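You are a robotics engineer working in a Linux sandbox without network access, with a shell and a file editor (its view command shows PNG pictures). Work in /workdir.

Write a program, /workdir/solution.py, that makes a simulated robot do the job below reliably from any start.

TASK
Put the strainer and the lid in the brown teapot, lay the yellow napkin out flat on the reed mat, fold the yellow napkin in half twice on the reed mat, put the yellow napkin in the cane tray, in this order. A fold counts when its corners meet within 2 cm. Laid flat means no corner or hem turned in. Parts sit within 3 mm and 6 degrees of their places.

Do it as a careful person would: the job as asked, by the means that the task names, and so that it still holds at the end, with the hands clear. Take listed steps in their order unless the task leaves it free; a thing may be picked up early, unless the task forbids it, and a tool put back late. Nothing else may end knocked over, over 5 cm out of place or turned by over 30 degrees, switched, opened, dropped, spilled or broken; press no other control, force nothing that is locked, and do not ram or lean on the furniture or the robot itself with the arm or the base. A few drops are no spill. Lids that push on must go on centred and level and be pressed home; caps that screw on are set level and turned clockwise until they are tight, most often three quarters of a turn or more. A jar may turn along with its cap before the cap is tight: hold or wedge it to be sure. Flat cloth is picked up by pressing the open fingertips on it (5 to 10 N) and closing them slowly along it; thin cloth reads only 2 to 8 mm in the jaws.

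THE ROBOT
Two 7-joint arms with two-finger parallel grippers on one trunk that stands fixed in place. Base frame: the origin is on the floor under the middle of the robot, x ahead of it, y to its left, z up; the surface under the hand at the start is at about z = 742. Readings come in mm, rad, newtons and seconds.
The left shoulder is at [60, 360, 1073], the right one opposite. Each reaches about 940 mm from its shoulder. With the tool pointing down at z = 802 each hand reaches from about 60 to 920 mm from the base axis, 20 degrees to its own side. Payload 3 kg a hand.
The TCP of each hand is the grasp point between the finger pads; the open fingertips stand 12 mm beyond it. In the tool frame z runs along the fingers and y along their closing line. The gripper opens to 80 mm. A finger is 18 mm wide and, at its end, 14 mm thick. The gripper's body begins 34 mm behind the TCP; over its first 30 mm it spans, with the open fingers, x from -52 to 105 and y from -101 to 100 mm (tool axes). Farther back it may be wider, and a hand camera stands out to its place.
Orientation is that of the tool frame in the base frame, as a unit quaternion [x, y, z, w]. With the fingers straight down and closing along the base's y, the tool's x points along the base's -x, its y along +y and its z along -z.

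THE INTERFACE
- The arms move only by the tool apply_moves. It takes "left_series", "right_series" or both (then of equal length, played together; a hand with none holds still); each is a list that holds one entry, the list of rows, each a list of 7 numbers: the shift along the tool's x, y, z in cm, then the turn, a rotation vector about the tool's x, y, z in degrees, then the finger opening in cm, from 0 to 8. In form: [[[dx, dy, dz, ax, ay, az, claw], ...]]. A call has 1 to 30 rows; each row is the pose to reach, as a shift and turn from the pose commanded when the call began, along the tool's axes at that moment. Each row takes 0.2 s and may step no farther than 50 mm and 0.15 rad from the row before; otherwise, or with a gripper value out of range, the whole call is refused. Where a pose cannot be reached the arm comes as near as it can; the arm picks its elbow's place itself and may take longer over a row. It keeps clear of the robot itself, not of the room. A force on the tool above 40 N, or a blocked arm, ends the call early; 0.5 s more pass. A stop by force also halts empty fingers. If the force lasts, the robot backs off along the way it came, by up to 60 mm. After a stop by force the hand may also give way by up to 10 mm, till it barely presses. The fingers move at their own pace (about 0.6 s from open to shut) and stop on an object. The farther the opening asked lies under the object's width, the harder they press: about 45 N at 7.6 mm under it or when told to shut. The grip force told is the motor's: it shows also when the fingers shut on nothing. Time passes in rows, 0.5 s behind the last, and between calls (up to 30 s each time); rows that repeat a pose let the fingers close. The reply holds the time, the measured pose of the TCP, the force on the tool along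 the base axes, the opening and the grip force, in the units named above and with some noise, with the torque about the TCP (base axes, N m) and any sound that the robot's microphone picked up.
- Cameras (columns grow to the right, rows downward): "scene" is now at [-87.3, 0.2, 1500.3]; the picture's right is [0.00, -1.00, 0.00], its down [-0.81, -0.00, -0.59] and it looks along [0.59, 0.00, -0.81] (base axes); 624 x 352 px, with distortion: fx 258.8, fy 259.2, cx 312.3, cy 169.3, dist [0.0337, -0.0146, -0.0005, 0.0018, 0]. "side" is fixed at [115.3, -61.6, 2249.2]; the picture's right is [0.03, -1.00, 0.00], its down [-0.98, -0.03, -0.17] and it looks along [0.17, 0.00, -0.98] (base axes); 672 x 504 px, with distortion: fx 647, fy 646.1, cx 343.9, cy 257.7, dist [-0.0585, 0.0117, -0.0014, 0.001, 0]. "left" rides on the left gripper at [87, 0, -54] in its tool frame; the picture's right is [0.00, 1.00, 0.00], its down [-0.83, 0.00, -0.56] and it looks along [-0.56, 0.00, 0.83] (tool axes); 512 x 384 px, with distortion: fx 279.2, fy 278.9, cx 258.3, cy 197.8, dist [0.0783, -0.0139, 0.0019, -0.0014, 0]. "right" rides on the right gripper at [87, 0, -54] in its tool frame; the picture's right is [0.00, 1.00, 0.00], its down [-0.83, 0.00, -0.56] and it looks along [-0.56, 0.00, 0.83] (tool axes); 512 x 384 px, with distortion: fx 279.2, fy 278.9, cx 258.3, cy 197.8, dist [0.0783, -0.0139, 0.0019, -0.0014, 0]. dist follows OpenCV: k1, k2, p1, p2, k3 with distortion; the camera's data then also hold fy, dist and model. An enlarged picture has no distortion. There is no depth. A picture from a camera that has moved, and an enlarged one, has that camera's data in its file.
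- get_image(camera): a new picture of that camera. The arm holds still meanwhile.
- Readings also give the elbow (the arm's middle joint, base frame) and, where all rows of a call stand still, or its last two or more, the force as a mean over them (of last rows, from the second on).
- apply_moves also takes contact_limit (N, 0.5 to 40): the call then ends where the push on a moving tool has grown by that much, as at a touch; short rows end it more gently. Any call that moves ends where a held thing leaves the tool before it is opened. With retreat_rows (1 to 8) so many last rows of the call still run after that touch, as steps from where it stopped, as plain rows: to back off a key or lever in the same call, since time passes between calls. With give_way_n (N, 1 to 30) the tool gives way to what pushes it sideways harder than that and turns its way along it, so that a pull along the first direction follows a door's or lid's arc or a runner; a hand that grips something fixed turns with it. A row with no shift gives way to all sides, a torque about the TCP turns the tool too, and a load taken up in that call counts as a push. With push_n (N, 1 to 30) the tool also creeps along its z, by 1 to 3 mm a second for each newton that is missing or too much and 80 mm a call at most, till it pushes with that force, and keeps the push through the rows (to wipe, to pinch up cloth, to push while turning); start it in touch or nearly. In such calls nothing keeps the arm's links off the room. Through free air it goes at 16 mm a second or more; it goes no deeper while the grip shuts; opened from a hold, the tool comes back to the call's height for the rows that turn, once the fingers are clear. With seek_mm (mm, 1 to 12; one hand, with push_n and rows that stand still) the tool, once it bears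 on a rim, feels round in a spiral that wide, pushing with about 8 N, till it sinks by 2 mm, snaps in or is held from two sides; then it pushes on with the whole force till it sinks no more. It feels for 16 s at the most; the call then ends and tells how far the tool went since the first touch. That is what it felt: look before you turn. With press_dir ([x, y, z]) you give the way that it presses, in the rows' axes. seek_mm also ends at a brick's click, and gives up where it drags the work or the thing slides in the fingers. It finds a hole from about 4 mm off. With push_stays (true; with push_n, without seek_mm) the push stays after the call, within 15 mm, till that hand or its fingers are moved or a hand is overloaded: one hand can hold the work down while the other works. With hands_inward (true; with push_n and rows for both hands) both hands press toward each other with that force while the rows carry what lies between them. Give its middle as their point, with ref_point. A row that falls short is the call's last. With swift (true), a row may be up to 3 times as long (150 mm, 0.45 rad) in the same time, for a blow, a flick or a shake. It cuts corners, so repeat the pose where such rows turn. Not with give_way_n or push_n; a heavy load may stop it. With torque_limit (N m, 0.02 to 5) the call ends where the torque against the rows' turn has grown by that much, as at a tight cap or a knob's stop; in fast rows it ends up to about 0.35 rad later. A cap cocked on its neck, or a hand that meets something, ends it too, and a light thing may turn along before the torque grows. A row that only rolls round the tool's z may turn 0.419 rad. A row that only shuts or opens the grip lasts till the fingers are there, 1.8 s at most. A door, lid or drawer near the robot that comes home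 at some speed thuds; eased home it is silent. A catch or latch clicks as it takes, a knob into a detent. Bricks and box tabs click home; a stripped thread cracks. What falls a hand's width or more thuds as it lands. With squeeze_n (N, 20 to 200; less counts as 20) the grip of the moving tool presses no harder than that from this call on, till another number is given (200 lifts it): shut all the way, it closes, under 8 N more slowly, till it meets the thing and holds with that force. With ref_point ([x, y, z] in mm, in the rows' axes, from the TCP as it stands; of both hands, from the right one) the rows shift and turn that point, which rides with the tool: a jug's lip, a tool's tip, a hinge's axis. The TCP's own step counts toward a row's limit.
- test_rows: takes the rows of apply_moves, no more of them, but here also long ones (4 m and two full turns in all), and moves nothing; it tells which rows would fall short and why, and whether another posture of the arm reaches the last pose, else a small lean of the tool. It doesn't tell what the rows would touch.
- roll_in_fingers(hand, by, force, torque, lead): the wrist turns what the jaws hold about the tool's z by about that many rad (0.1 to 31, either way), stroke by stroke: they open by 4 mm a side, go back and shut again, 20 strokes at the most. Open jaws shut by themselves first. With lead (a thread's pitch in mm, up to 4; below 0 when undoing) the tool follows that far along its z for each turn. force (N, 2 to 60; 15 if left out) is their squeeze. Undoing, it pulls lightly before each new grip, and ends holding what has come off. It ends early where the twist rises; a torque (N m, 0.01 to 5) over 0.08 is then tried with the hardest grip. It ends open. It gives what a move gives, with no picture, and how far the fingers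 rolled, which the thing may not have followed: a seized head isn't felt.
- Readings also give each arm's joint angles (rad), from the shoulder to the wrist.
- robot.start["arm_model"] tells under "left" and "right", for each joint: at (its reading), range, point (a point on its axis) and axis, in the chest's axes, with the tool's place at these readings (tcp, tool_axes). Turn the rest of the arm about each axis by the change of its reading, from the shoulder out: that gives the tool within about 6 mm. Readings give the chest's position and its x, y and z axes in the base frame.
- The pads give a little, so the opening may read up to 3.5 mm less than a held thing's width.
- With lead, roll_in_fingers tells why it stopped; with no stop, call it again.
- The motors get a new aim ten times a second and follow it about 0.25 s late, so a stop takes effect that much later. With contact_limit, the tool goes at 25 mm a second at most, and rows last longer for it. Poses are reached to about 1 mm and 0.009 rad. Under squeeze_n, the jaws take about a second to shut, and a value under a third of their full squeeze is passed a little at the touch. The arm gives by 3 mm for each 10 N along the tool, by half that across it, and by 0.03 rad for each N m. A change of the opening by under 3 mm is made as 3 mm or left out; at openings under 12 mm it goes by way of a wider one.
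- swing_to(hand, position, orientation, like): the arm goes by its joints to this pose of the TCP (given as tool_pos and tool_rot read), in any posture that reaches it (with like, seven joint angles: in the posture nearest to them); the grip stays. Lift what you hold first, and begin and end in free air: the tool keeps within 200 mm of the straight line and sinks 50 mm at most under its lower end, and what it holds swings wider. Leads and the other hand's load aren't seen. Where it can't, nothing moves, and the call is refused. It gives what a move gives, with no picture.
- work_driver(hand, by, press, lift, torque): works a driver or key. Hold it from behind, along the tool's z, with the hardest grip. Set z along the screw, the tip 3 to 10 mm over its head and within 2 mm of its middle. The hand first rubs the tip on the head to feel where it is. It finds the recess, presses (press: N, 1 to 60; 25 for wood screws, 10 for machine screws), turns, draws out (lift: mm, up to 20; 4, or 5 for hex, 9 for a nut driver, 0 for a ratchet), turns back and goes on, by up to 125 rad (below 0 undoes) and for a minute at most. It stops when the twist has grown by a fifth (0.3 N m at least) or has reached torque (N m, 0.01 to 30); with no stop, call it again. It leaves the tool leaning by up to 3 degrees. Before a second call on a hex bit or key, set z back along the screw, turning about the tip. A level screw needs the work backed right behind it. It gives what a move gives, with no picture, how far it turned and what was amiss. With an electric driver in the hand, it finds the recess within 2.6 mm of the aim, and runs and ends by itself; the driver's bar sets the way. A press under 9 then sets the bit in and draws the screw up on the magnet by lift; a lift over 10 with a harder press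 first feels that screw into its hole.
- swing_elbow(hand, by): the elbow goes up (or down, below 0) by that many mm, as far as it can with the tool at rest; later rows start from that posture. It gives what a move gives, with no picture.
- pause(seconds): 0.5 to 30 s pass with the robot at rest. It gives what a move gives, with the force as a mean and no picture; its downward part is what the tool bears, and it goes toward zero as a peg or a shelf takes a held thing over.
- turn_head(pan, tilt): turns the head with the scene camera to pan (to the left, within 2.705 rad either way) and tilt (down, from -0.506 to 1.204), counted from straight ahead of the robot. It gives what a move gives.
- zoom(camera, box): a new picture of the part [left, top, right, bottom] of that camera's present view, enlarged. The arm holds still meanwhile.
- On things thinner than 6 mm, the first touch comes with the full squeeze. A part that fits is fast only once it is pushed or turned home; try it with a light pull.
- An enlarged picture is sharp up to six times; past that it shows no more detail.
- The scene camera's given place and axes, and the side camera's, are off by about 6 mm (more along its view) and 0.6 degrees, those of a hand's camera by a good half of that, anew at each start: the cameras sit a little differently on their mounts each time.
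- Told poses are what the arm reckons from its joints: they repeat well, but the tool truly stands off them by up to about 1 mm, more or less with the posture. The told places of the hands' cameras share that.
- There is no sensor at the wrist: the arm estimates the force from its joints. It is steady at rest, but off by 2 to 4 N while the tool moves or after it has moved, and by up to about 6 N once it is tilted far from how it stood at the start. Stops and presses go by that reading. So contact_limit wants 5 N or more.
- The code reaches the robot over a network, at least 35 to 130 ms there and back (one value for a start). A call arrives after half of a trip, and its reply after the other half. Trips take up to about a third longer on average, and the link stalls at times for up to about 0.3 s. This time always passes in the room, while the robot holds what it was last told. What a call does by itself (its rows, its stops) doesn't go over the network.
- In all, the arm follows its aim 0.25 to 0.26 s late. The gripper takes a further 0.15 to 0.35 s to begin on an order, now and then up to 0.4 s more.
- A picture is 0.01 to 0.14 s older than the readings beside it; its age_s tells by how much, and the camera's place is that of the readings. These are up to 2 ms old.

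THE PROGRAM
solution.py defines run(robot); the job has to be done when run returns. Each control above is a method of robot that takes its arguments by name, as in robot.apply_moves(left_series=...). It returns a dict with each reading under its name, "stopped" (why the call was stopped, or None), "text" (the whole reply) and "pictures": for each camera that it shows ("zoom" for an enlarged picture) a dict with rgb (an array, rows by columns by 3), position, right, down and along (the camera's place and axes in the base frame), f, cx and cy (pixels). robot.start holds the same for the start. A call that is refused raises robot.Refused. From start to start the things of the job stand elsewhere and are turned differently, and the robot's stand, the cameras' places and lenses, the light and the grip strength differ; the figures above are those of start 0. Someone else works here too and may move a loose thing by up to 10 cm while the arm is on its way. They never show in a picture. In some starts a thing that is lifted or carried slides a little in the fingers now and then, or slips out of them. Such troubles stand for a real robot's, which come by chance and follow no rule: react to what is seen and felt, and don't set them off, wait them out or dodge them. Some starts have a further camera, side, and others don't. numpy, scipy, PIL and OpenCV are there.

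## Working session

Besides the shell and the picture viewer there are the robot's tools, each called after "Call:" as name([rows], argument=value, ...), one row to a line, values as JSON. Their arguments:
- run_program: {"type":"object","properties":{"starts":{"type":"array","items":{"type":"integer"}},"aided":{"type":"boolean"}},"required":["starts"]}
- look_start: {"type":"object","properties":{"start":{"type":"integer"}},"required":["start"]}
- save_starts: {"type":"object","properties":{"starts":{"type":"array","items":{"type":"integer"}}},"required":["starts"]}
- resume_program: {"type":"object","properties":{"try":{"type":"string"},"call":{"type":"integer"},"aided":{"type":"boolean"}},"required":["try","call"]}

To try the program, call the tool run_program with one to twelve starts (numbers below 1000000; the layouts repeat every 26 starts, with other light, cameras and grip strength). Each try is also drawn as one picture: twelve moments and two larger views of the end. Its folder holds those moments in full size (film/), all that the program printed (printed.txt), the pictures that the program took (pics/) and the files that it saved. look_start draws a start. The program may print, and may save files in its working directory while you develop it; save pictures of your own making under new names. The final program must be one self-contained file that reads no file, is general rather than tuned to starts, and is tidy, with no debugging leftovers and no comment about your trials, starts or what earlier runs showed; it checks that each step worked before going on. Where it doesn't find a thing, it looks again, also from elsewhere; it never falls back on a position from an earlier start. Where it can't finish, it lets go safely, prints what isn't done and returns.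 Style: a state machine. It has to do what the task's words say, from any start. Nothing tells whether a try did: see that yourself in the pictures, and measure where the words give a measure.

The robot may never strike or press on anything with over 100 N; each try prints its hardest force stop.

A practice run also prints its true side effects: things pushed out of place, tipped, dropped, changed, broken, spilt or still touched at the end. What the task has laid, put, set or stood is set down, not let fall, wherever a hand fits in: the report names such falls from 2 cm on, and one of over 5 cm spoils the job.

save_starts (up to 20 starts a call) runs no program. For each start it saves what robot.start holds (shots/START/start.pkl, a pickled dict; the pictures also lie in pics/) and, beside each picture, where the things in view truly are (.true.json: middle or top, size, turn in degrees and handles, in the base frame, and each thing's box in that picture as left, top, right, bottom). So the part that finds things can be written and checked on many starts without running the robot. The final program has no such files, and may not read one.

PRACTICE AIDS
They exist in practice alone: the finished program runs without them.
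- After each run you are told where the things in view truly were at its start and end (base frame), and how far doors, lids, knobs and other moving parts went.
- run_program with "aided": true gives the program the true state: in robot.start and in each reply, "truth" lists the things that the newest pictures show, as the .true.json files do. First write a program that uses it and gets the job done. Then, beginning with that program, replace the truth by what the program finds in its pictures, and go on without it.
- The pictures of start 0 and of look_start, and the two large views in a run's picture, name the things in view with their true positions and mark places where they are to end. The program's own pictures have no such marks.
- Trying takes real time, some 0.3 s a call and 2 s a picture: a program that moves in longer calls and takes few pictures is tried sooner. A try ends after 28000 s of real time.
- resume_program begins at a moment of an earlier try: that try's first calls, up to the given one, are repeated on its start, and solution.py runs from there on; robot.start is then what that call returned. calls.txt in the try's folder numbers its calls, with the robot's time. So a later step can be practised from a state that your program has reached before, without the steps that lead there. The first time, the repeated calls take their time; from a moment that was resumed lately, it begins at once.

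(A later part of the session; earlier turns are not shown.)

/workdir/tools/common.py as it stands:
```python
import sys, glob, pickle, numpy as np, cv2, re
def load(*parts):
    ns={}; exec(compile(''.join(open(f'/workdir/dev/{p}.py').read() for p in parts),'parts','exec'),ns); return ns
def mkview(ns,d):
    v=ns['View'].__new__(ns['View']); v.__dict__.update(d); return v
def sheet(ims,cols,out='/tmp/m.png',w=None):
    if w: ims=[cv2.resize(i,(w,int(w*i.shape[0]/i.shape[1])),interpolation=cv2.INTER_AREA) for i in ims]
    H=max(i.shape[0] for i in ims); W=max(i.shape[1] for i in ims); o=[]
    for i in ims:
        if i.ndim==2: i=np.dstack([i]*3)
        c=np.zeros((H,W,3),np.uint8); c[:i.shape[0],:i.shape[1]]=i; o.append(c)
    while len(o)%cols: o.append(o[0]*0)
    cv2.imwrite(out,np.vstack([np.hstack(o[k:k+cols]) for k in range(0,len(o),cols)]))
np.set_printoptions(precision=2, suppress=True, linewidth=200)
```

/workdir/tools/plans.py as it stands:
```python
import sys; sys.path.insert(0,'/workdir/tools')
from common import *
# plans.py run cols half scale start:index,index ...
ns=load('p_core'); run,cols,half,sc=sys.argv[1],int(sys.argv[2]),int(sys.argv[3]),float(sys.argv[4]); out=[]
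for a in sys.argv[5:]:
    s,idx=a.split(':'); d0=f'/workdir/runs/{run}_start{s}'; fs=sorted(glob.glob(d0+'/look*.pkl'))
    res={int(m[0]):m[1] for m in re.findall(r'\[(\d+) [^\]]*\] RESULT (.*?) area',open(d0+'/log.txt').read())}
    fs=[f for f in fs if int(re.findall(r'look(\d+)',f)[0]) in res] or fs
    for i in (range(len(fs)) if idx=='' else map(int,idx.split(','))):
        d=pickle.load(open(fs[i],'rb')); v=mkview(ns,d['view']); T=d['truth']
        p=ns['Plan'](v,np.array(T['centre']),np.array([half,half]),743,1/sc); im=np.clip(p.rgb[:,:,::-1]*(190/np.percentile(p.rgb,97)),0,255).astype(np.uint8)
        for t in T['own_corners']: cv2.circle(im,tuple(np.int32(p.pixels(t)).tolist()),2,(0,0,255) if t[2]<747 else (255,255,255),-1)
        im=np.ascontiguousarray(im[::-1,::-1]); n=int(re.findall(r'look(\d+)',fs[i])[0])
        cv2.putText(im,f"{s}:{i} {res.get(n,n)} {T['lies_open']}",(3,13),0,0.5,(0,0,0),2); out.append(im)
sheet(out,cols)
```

View /tmp/m.png

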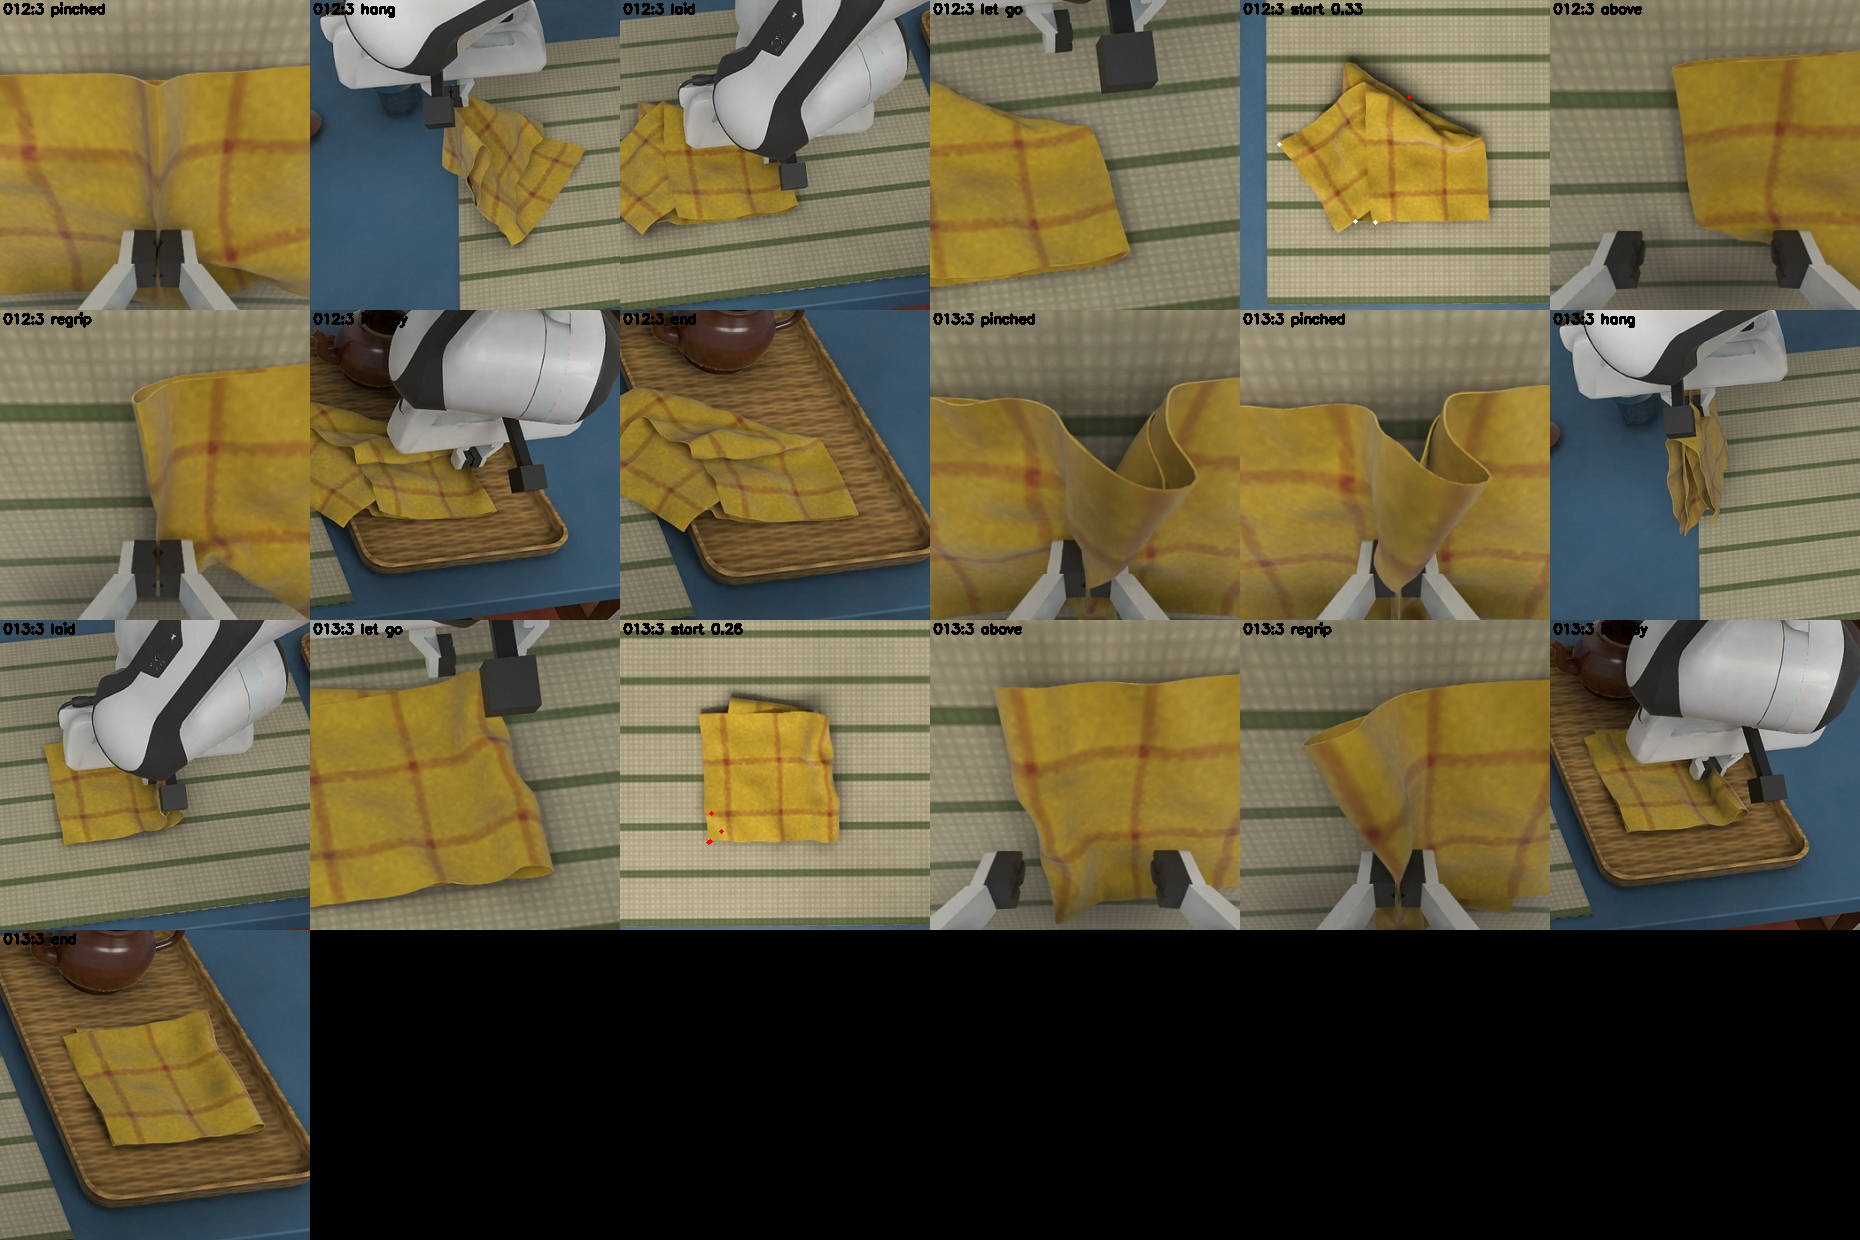

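```bash
cd /workdir; for r in 015_start19; do echo "== $r"; grep -v "TEST\|SWING" runs/$r/log.txt | cut -c1-260; done; python3 tools/ex.py 5 380 015_start19
```

```text
== 015_start19
[0 0s 62] EXP dict(h1=35,dir=-1)
[2 127s 64] RESULT start area 98 open 0.96 [[345, -159, 744], [634, -157, 743], [637, 129, 743], [355, 121, 746]]
[2 127s 64] DO fold1 [[497.0, 125.0], [491.0, -162.0]]
[4 137s 89] pressed 5.4 L [497.6 101.3 755.2] F[ 1.2 -0.1  5.2] o2.0 g27.0 R [ 492.1 -138.6  755.8] F[1.  0.1 3.5] o1.7 g26.0
[5 139s 96] lifted L [496.6 102.8 775.6] F[2.1 0.8 0.4] o2.0 g27.6 R [ 491.3 -139.9  775.2] F[ 0.1  0.4 -2. ] o1.7 g25.9
[5 139s 96] open 0.86 [[362, -161, 744], [618, -159, 743], [623, 130, 744], [372, 122, 746]]
[6 144s 118]    TEXT ['left hand out of reach, approached as far as the arm can: row 20 (row 20: the arm is stretched; short by 26.0 mm and 0.07 rad)']
[8 144s 121] hang open 0.09 [[512, -270, 757], [522, -262, 756], [747, -88, 758], [732, -98, 759]]
[9 147s 140] laid open 0.49 [[432, -155, 743], [444, -156, 743], [678, 14, 744], [667, 10, 743]]
[12 155s 154] RESULT fold1 area 50 open 0.5 [[432, -155, 743], [444, -156, 743], [678, 14, 744], [667, 10, 743]]
[12 155s 154] box [517.8 -19.8] 126.21064732419683 106.4131402028815 300.0609712616393
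[18 159s 162] [(126.21064732419683, 15), (90, 5), (108.10532366209841, 5)]
[18 159s 162] DO fold2 [[518.0, -20.0]]
[20 172s 208] pressed 9.4 L [487.3  23.4 757.3] F[ 1.6  2.7 14. ] o6.4 g7.3 R [550.7 -63.2 758.2] F[-0.8 -0.9 13.5] o8.7 g11.7
[21 174s 220] lifted L [485.3  23.3 775. ] F[ 2.   1.3 -1.1] o2.9 g29.7 R [547.6 -62.9 773.6] F[-0.5 -0.5 -1.4] o8.4 g10.4
[21 174s 220] open 0.39 [[453, -135, 743], [465, -135, 743], [653, -5, 746], [642, -6, 743]]
[23 179s 249] hang open 0.08 [[287, -78, 752], [289, -88, 767], [310, -81, 751], [306, -69, 754]]
[24 185s 292] laid open 0.2 [[457, -82, 745], [471, -89, 743], [460, -81, 743], [458, -65, 746]]
[26 193s 311]    TEXT ['left hand out of reach, approached as far as the arm can: row 18 (row 18: joint 1 at its end (1 is at the shoulder); short by 13.0 mm and 0.07 rad)']
[29 199s 320] RESULT fold2 area 24 open 0.25 [[464, -89, 745], [478, -95, 743], [465, -87, 743], [463, -72, 746]]
```

View /tmp/m.png

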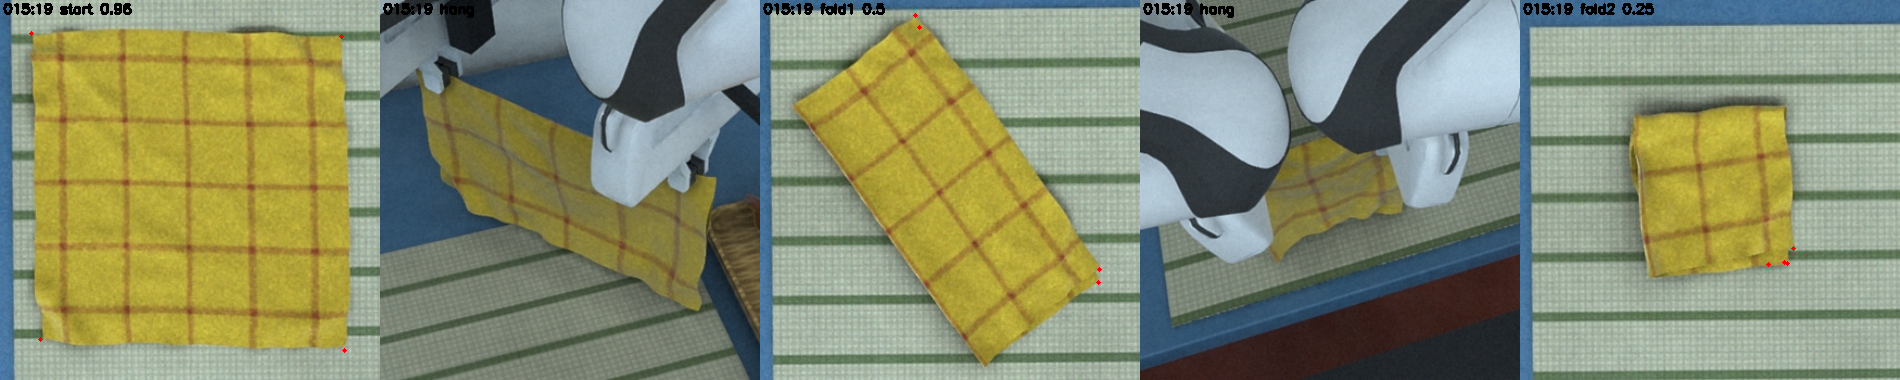

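```bash
cd /workdir; for d in runs/009_*; do echo "$d: $(grep RESULT $d/log.txt | sed -E 's/.*RESULT (.*) area ([0-9]+) open ([0-9.]+).*/\1=\3/' | tr '\n' ';')"; done; python3 - <<'E'
import pickle,glob
for d in ('runs/009_start3','runs/009_start10'):
    print([pickle.load(open(f,'rb'))['white'].round(2).tolist() for f in sorted(glob.glob(d+'/look*.pkl'))])
E
python3 tools/plans.py 009 8 185 0.65 0: 2: 4: 7: 11: 13:
```

```text
runs/009_start0: start=0.21;one corner=0.29;hem L140=0.31;chord L193=0.68;chord L212=0.74;chord L199=0.74;chord L200=0.74;chord L197=0.74;chord L254=0.6;
runs/009_start1: start=0.27;one corner=0.34;chord L219=0.63;hem L208=0.71;side1 L278=0.71;side1 L256=0.87;iron -0.6=0.85;roll=0.73;iron2=0.84;fold1 v0 h1.0=0.42;iron3=0.41;
runs/009_start10: start=0.29;one tip=0.28;chord L267=0.41;chord L257=0.52;chord L261=0.51;chord L223=0.49;chord L252=0.51;chord L257=0.49;one corner=0.49;chord L215=0.48;hem L176=0.78;
runs/009_start11: start=0.23;one tip=0.34;chord L256=0.5;chord L293=0.44;chord L255=0.52;chord L222=0.89;iron 0.2=0.88;roll=0.79;iron2=0.92;
runs/009_start13: start=0.21;one tip=0.44;chord L266=0.93;iron -0.6=0.88;roll=0.81;iron2=0.81;
runs/009_start19: start=0.27;one corner=0.36;chord L234=0.75;side1 L282=0.71;chord L251=0.9;iron 0.2=0.92;roll=0.8;iron2=0.84;fold1 v0 h1.0=0.42;iron3=0.42;
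runs/009_start2: start=0.23;one tip=0.35;side0 L264=0.52;chord L235=0.54;chord L192=0.56;chord L246=0.56;chord L216=0.58;one corner=0.45;chord L259=0.56;
runs/009_start3: start=0.23;one corner=0.29;chord L271=0.41;chord L261=0.79;chord L279=0.94;iron 0.2=0.99;fold1 v0 h1.0=0.47;iron3=0.45;
runs/009_start4: start=0.27;one tip=0.36;chord L303=0.4;chord L298=0.41;hem L214=0.69;side0 L273=0.89;iron -0.6=0.88;roll=0.87;iron2=0.88;
runs/009_start5: start=0.21;one tip=0.33;chord L240=0.36;chord L208=0.38;chord L200=0.38;chord L219=0.87;iron -0.6=0.93;roll=0.89;iron2=0.87;
runs/009_start7: start=0.22;one tip=0.41;chord L276=0.48;chord L241=0.47;chord L225=0.46;chord L272=0.46;chord L267=0.43;one corner=0.62;side1 L266=0.61;side1 L260=0.59;
runs/009_start9: start=0.23;one tip=0.4;chord L251=0.81;side1 L286=0.8;chord L257=0.89;iron -0.6=0.92;fold1 v0 h0.85=0.45;iron3=0.45;
[[0.009999999776482582, 0.14000000059604645], [0.009999999776482582, 0.1599999964237213], [0.05000000074505806, 0.20000000298023224], [0.05000000074505806, 0.20000000298023224], [0.05000000074505806, 0.20000000298023224], [0.05000000074505806, 0.20000000298023224], [0.05000000074505806, 0.20000000298023224], [0.05000000074505806, 0.20000000298023224]]
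[[0.05999999865889549, 0.25], [0.07000000029802322, 0.25], [0.07000000029802322, 0.25999999046325684], [0.07000000029802322, 0.25999999046325684], [0.07000000029802322, 0.25999999046325684], [0.07000000029802322, 0.25999999046325684], [0.07000000029802322, 0.25999999046325684], [0.07000000029802322, 0.25999999046325684], [0.07000000029802322, 0.25999999046325684], [0.07000000029802322, 0.25999999046325684], [0.07000000029802322, 0.25999999046325684]]
```

View /tmp/m.png

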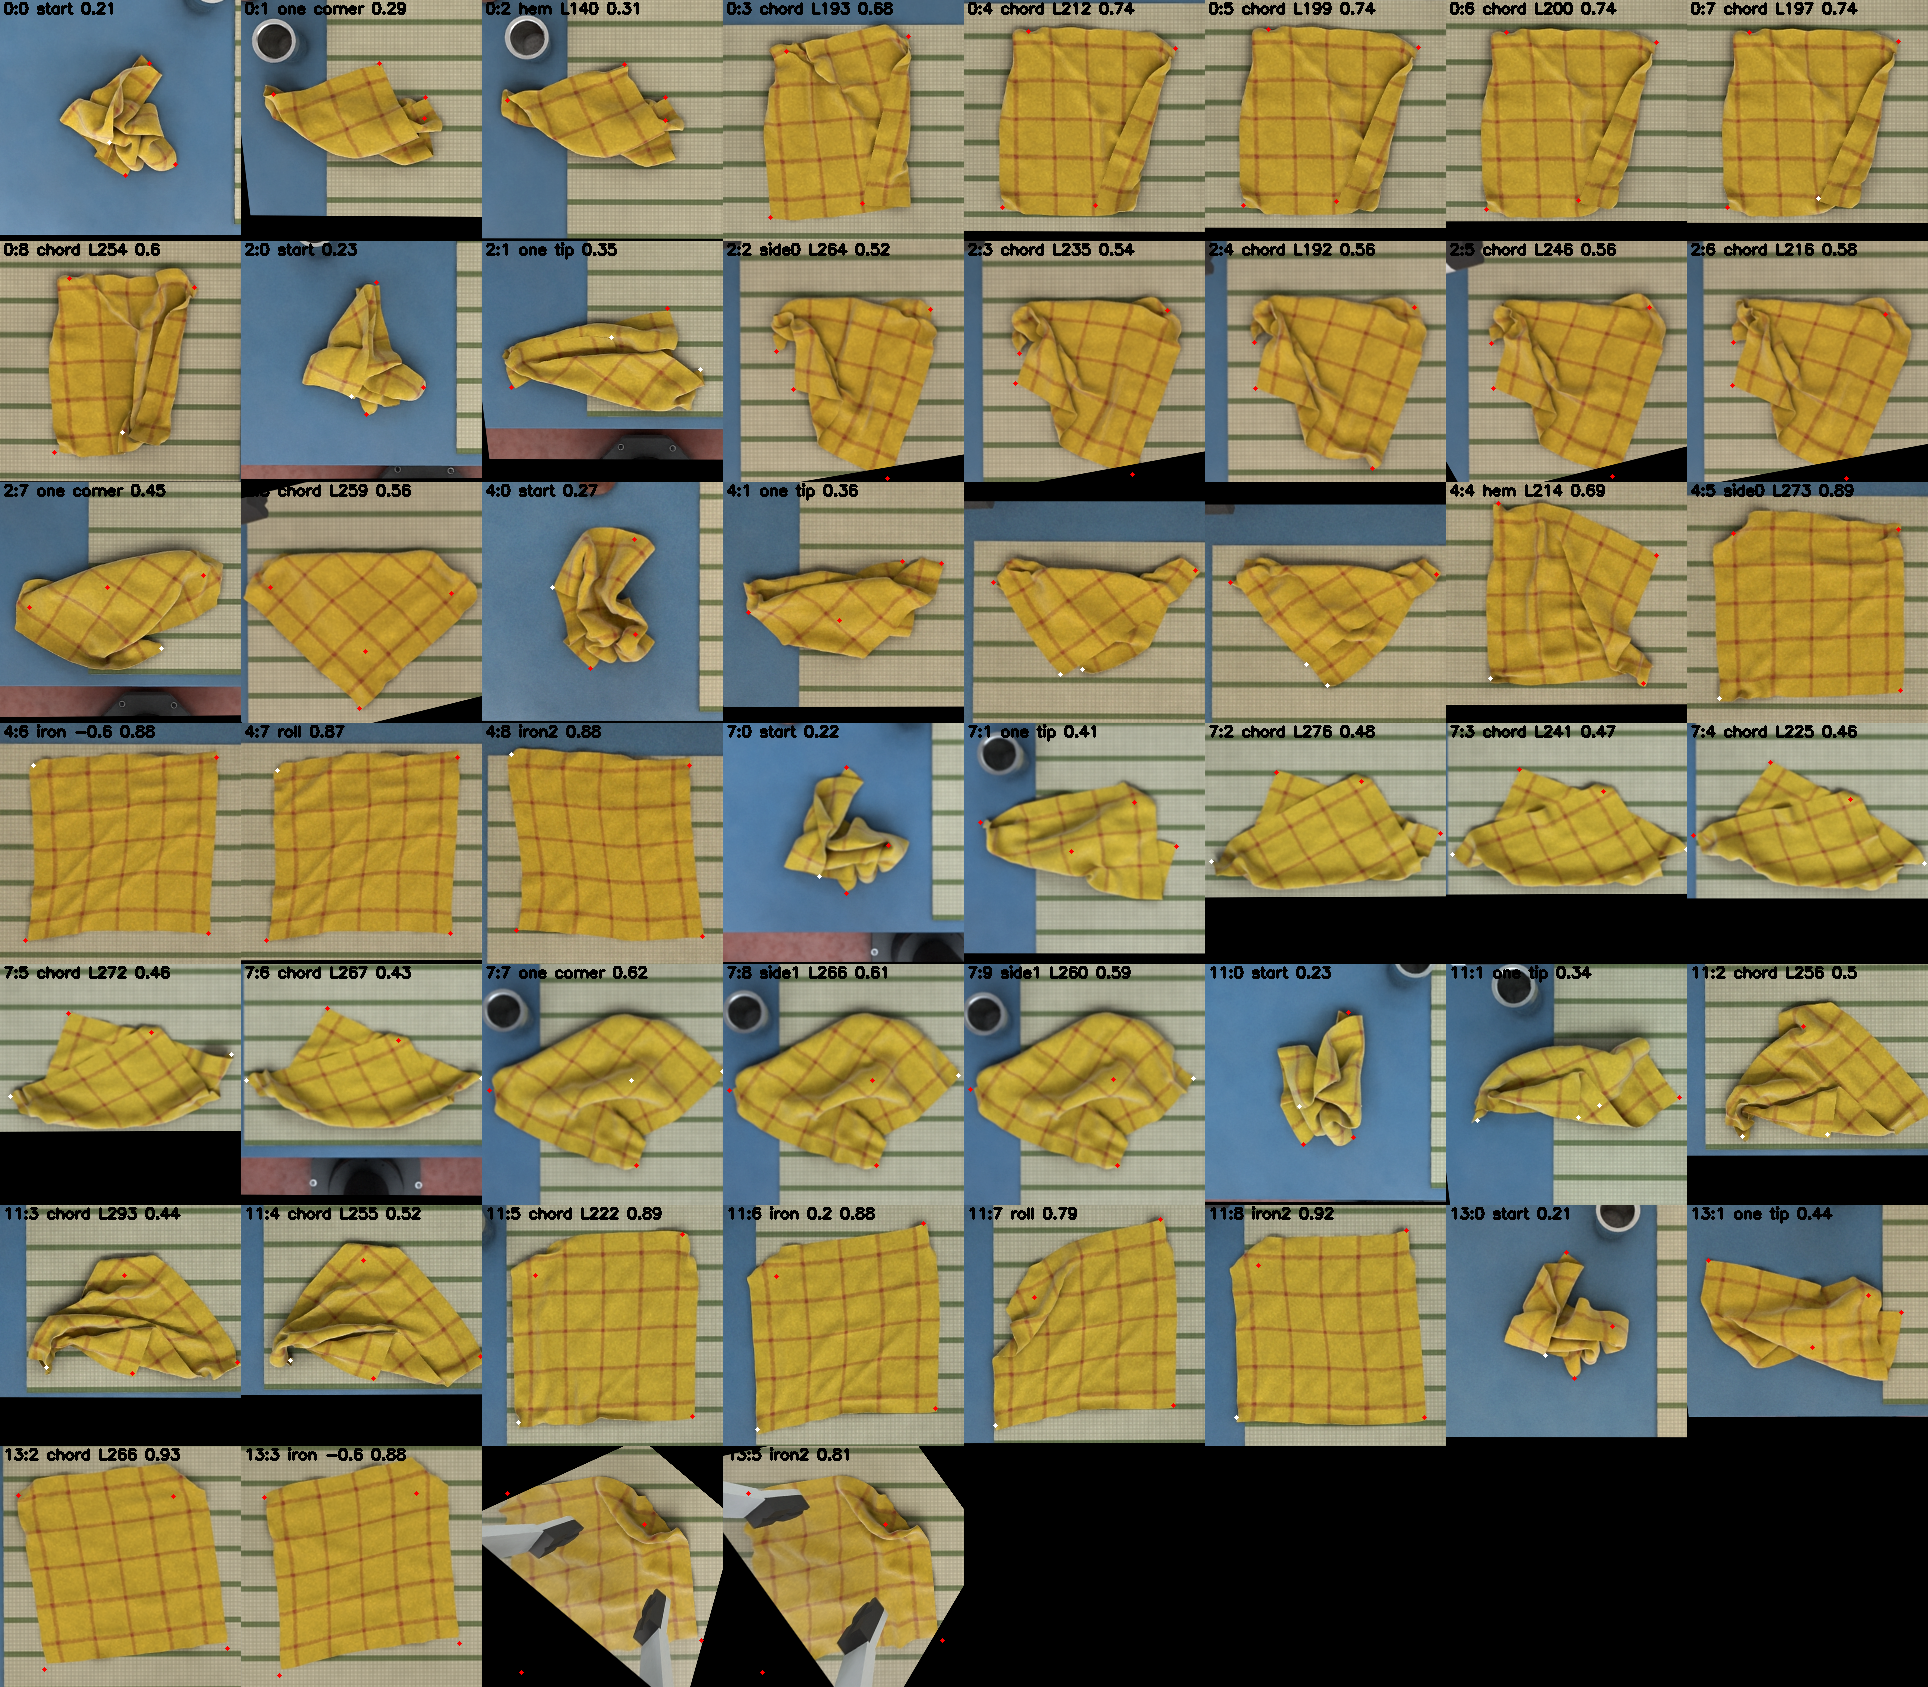

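```bash
cd /workdir; grep -h -A1 -B1 "held thing left" runs/00[6-9]*/log.txt runs/01[0-5]*/log.txt | cut -c1-200 | head -40; echo; grep -h "TEXT\|REFUSED" runs/009*/log.txt | sed -E 's/^\[[^]]*\] *//; s/[0-9.]+/N/g' | sort | uniq -c | sort -rn | head; grep -h "TEST False" runs/009*/log.txt | sed -E 's/^\[[^]]*\] *//; s/[0-9.]+/N/g' | cut -c1-200| sort | uniq -c | sort -rn | head; grep -h PINCH runs/009*/log.txt | sed -E 's/.*\] \[//' | tr -d '()]' | awk -F', ' '{print $1; if($3!="")print $3}' | sort -n | uniq -c | tr '\n' ' '
```

```text
[84 198s 902] twoD2 L273 [array([382.8, 102.4]), array([ 381.9, -131.2])] 90 234 far 1.0 [(-135, 0), (135, 0)]
[88 207s 923]    STOP apply_moves stopped in row 1 (left hand): the held thing left the tool; the commanded pose is now the measured one
[90 214s 951] PINCH var2 took 9.4 [(0.2, 9.2), (-0.3, 11.9)] [(2.6, 9.4), (2.2, 45.2)]
--
[20 51s 287] twoH2 L268 [array([619.9,  83. ]), array([407.3,  84.7])] 0 213 far 1.0 [(-90, 0), (90, 0)]
[23 59s 318]    STOP apply_moves stopped in row 1 (left hand): the held thing left the tool; the commanded pose is now the measured one
[24 60s 326] PINCH var0 took 3.6 [(0.3, 4.9), (0.0, 5.0)] [(0.0, 27.1), (2.4, 30.1)]
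--
[29 66s 343] twoN0 L240 [array([615.1,  77.5]), array([ 592.6, -127.5])] 84 206 far -1.0 [(-96, 0), (84, 0)]
[32 73s 368]    STOP apply_moves stopped in row 1 (right hand): the held thing left the tool; the commanded pose is now the measured one
[33 75s 377] PINCH var0 took 2.9 [(0.0, 5.0), (0.4, 6.0)] [(1.9, 34.7), (1.9, 35.0)]
--
[28 75s 378] twoN0 L160 [array([535.5,  32.6]), array([653.8, -33.7])] 151 136 far 1.0 [(-29, 10), (151, 10)]
[32 82s 405]    STOP apply_moves stopped in row 1 (right hand): the held thing left the tool; the commanded pose is now the measured one
[34 89s 438] PINCH var2 took 9.0 [(0.9, 4.9), (2.3, 5.4)] [(2.3, 29.1), (1.7, 8.3)]
--
[11 27s 170] twoN0 L214 [array([544. , 233.3]), array([558.6,  46.6])] 94 187 far -1.0 [(-86, 0), (94, 0)]
[14 34s 211]    STOP apply_moves stopped in row 1 (left hand): the held thing left the tool; the commanded pose is now the measured one
[17 41s 268] PINCH var2 took 8.9 [(1.2, 10.7), (0.3, 3.7)] [(4.2, 10.4), (3.2, 4.2)]

     20 TEXT ['right hand out of reach, approached as far as the arm can: row N (row N: the arm is stretched; short by N mm and N rad)']
     12 TEXT ['left hand out of reach, approached as far as the arm can: row N (row N: the arm is stretched; short by N mm and N rad)']
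     11 TEXT ['left hand out of reach, approached as far as the arm can: row N (row N: the arm would meet the other arm; short by N mm and N rad)']
      5 TEXT ['left hand out of reach, approached as far as the arm can: row N (row N: the arm would meet the other arm; short by N mm and N rad)', 'right hand out of reach, approached as far as the arm can: row N (row N: the arm would meet the other arm; short by N mm and N rad)']
      5 REFUSED swing_to it found no way there; nothing moved
      1 TEXT ['right hand out of reach, approached as far as the arm can: row N (row N: the arm would meet the other arm; short by N mm and N rad)']
      1 TEXT ['left hand out of reach, approached as far as the arm can: row N (row N: joint N at its end (N is at the shoulder); short by N mm and N rad)']
      4 TEST False right hand would fall short: row N, N (row N: the arm would meet the other arm; short by N mm and N rad; another posture of the arm reaches the last pose)
      3 TEST False left hand would fall short: row N, N (row N: joint N at its end (N is at the shoulder); short by N mm and N rad; another posture of the arm reaches the last pose)
      1 TEST False right hand would fall short: row N, N (row N: joint N at its end (N is at the shoulder); short by N mm and N rad; another posture of the arm reaches the last pose)
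      1 TEST False left hand would fall short: row N, N (row N: the arm would meet the other arm; short by N mm and N rad; no clear posture reaches the last pose from here) | right hand would fall short: row 
      1 TEST False left hand would fall short: row N, N (row N: the arm would meet the other arm; short by N mm and N rad; another posture of the arm reaches the last pose) | right hand would fall short: row 
      1 TEST False left hand would fall short: row N, N (row N: the arm would meet the other arm; short by N mm and N rad; another posture of the arm reaches the last pose)
      1 TEST False left hand would fall short: row N, N (row N: the arm is stretched; short by N mm and N rad; no clear posture reaches the last pose from here)
      1 TEST False left hand would fall short: row N (row N: the arm would meet the other arm; short by N mm and N rad; no clear posture reaches the last pose from here; it does with the tool turned by [-N, -
      1 TEST False left hand would fall short: row N (row N: the arm would meet the other arm; short by N mm and N rad; another posture of the arm reaches the last pose)
     12 0.0       1 1.4       1 1.6       9 1.7      14 1.9      17 2.0       3 2.1      14 2.2       9 2.3       5 2.4       4 2.5       9 2.6       8 2.7       5 2.8      14 2.9       2 3.0       3 3.1       1 3.2       2 3.4       2 3.5       1 3.6       1 5.5       1 5.6       1 6.5       1 6.6       1 7.2       1 7.7       1 8.0       1 9.1 
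```

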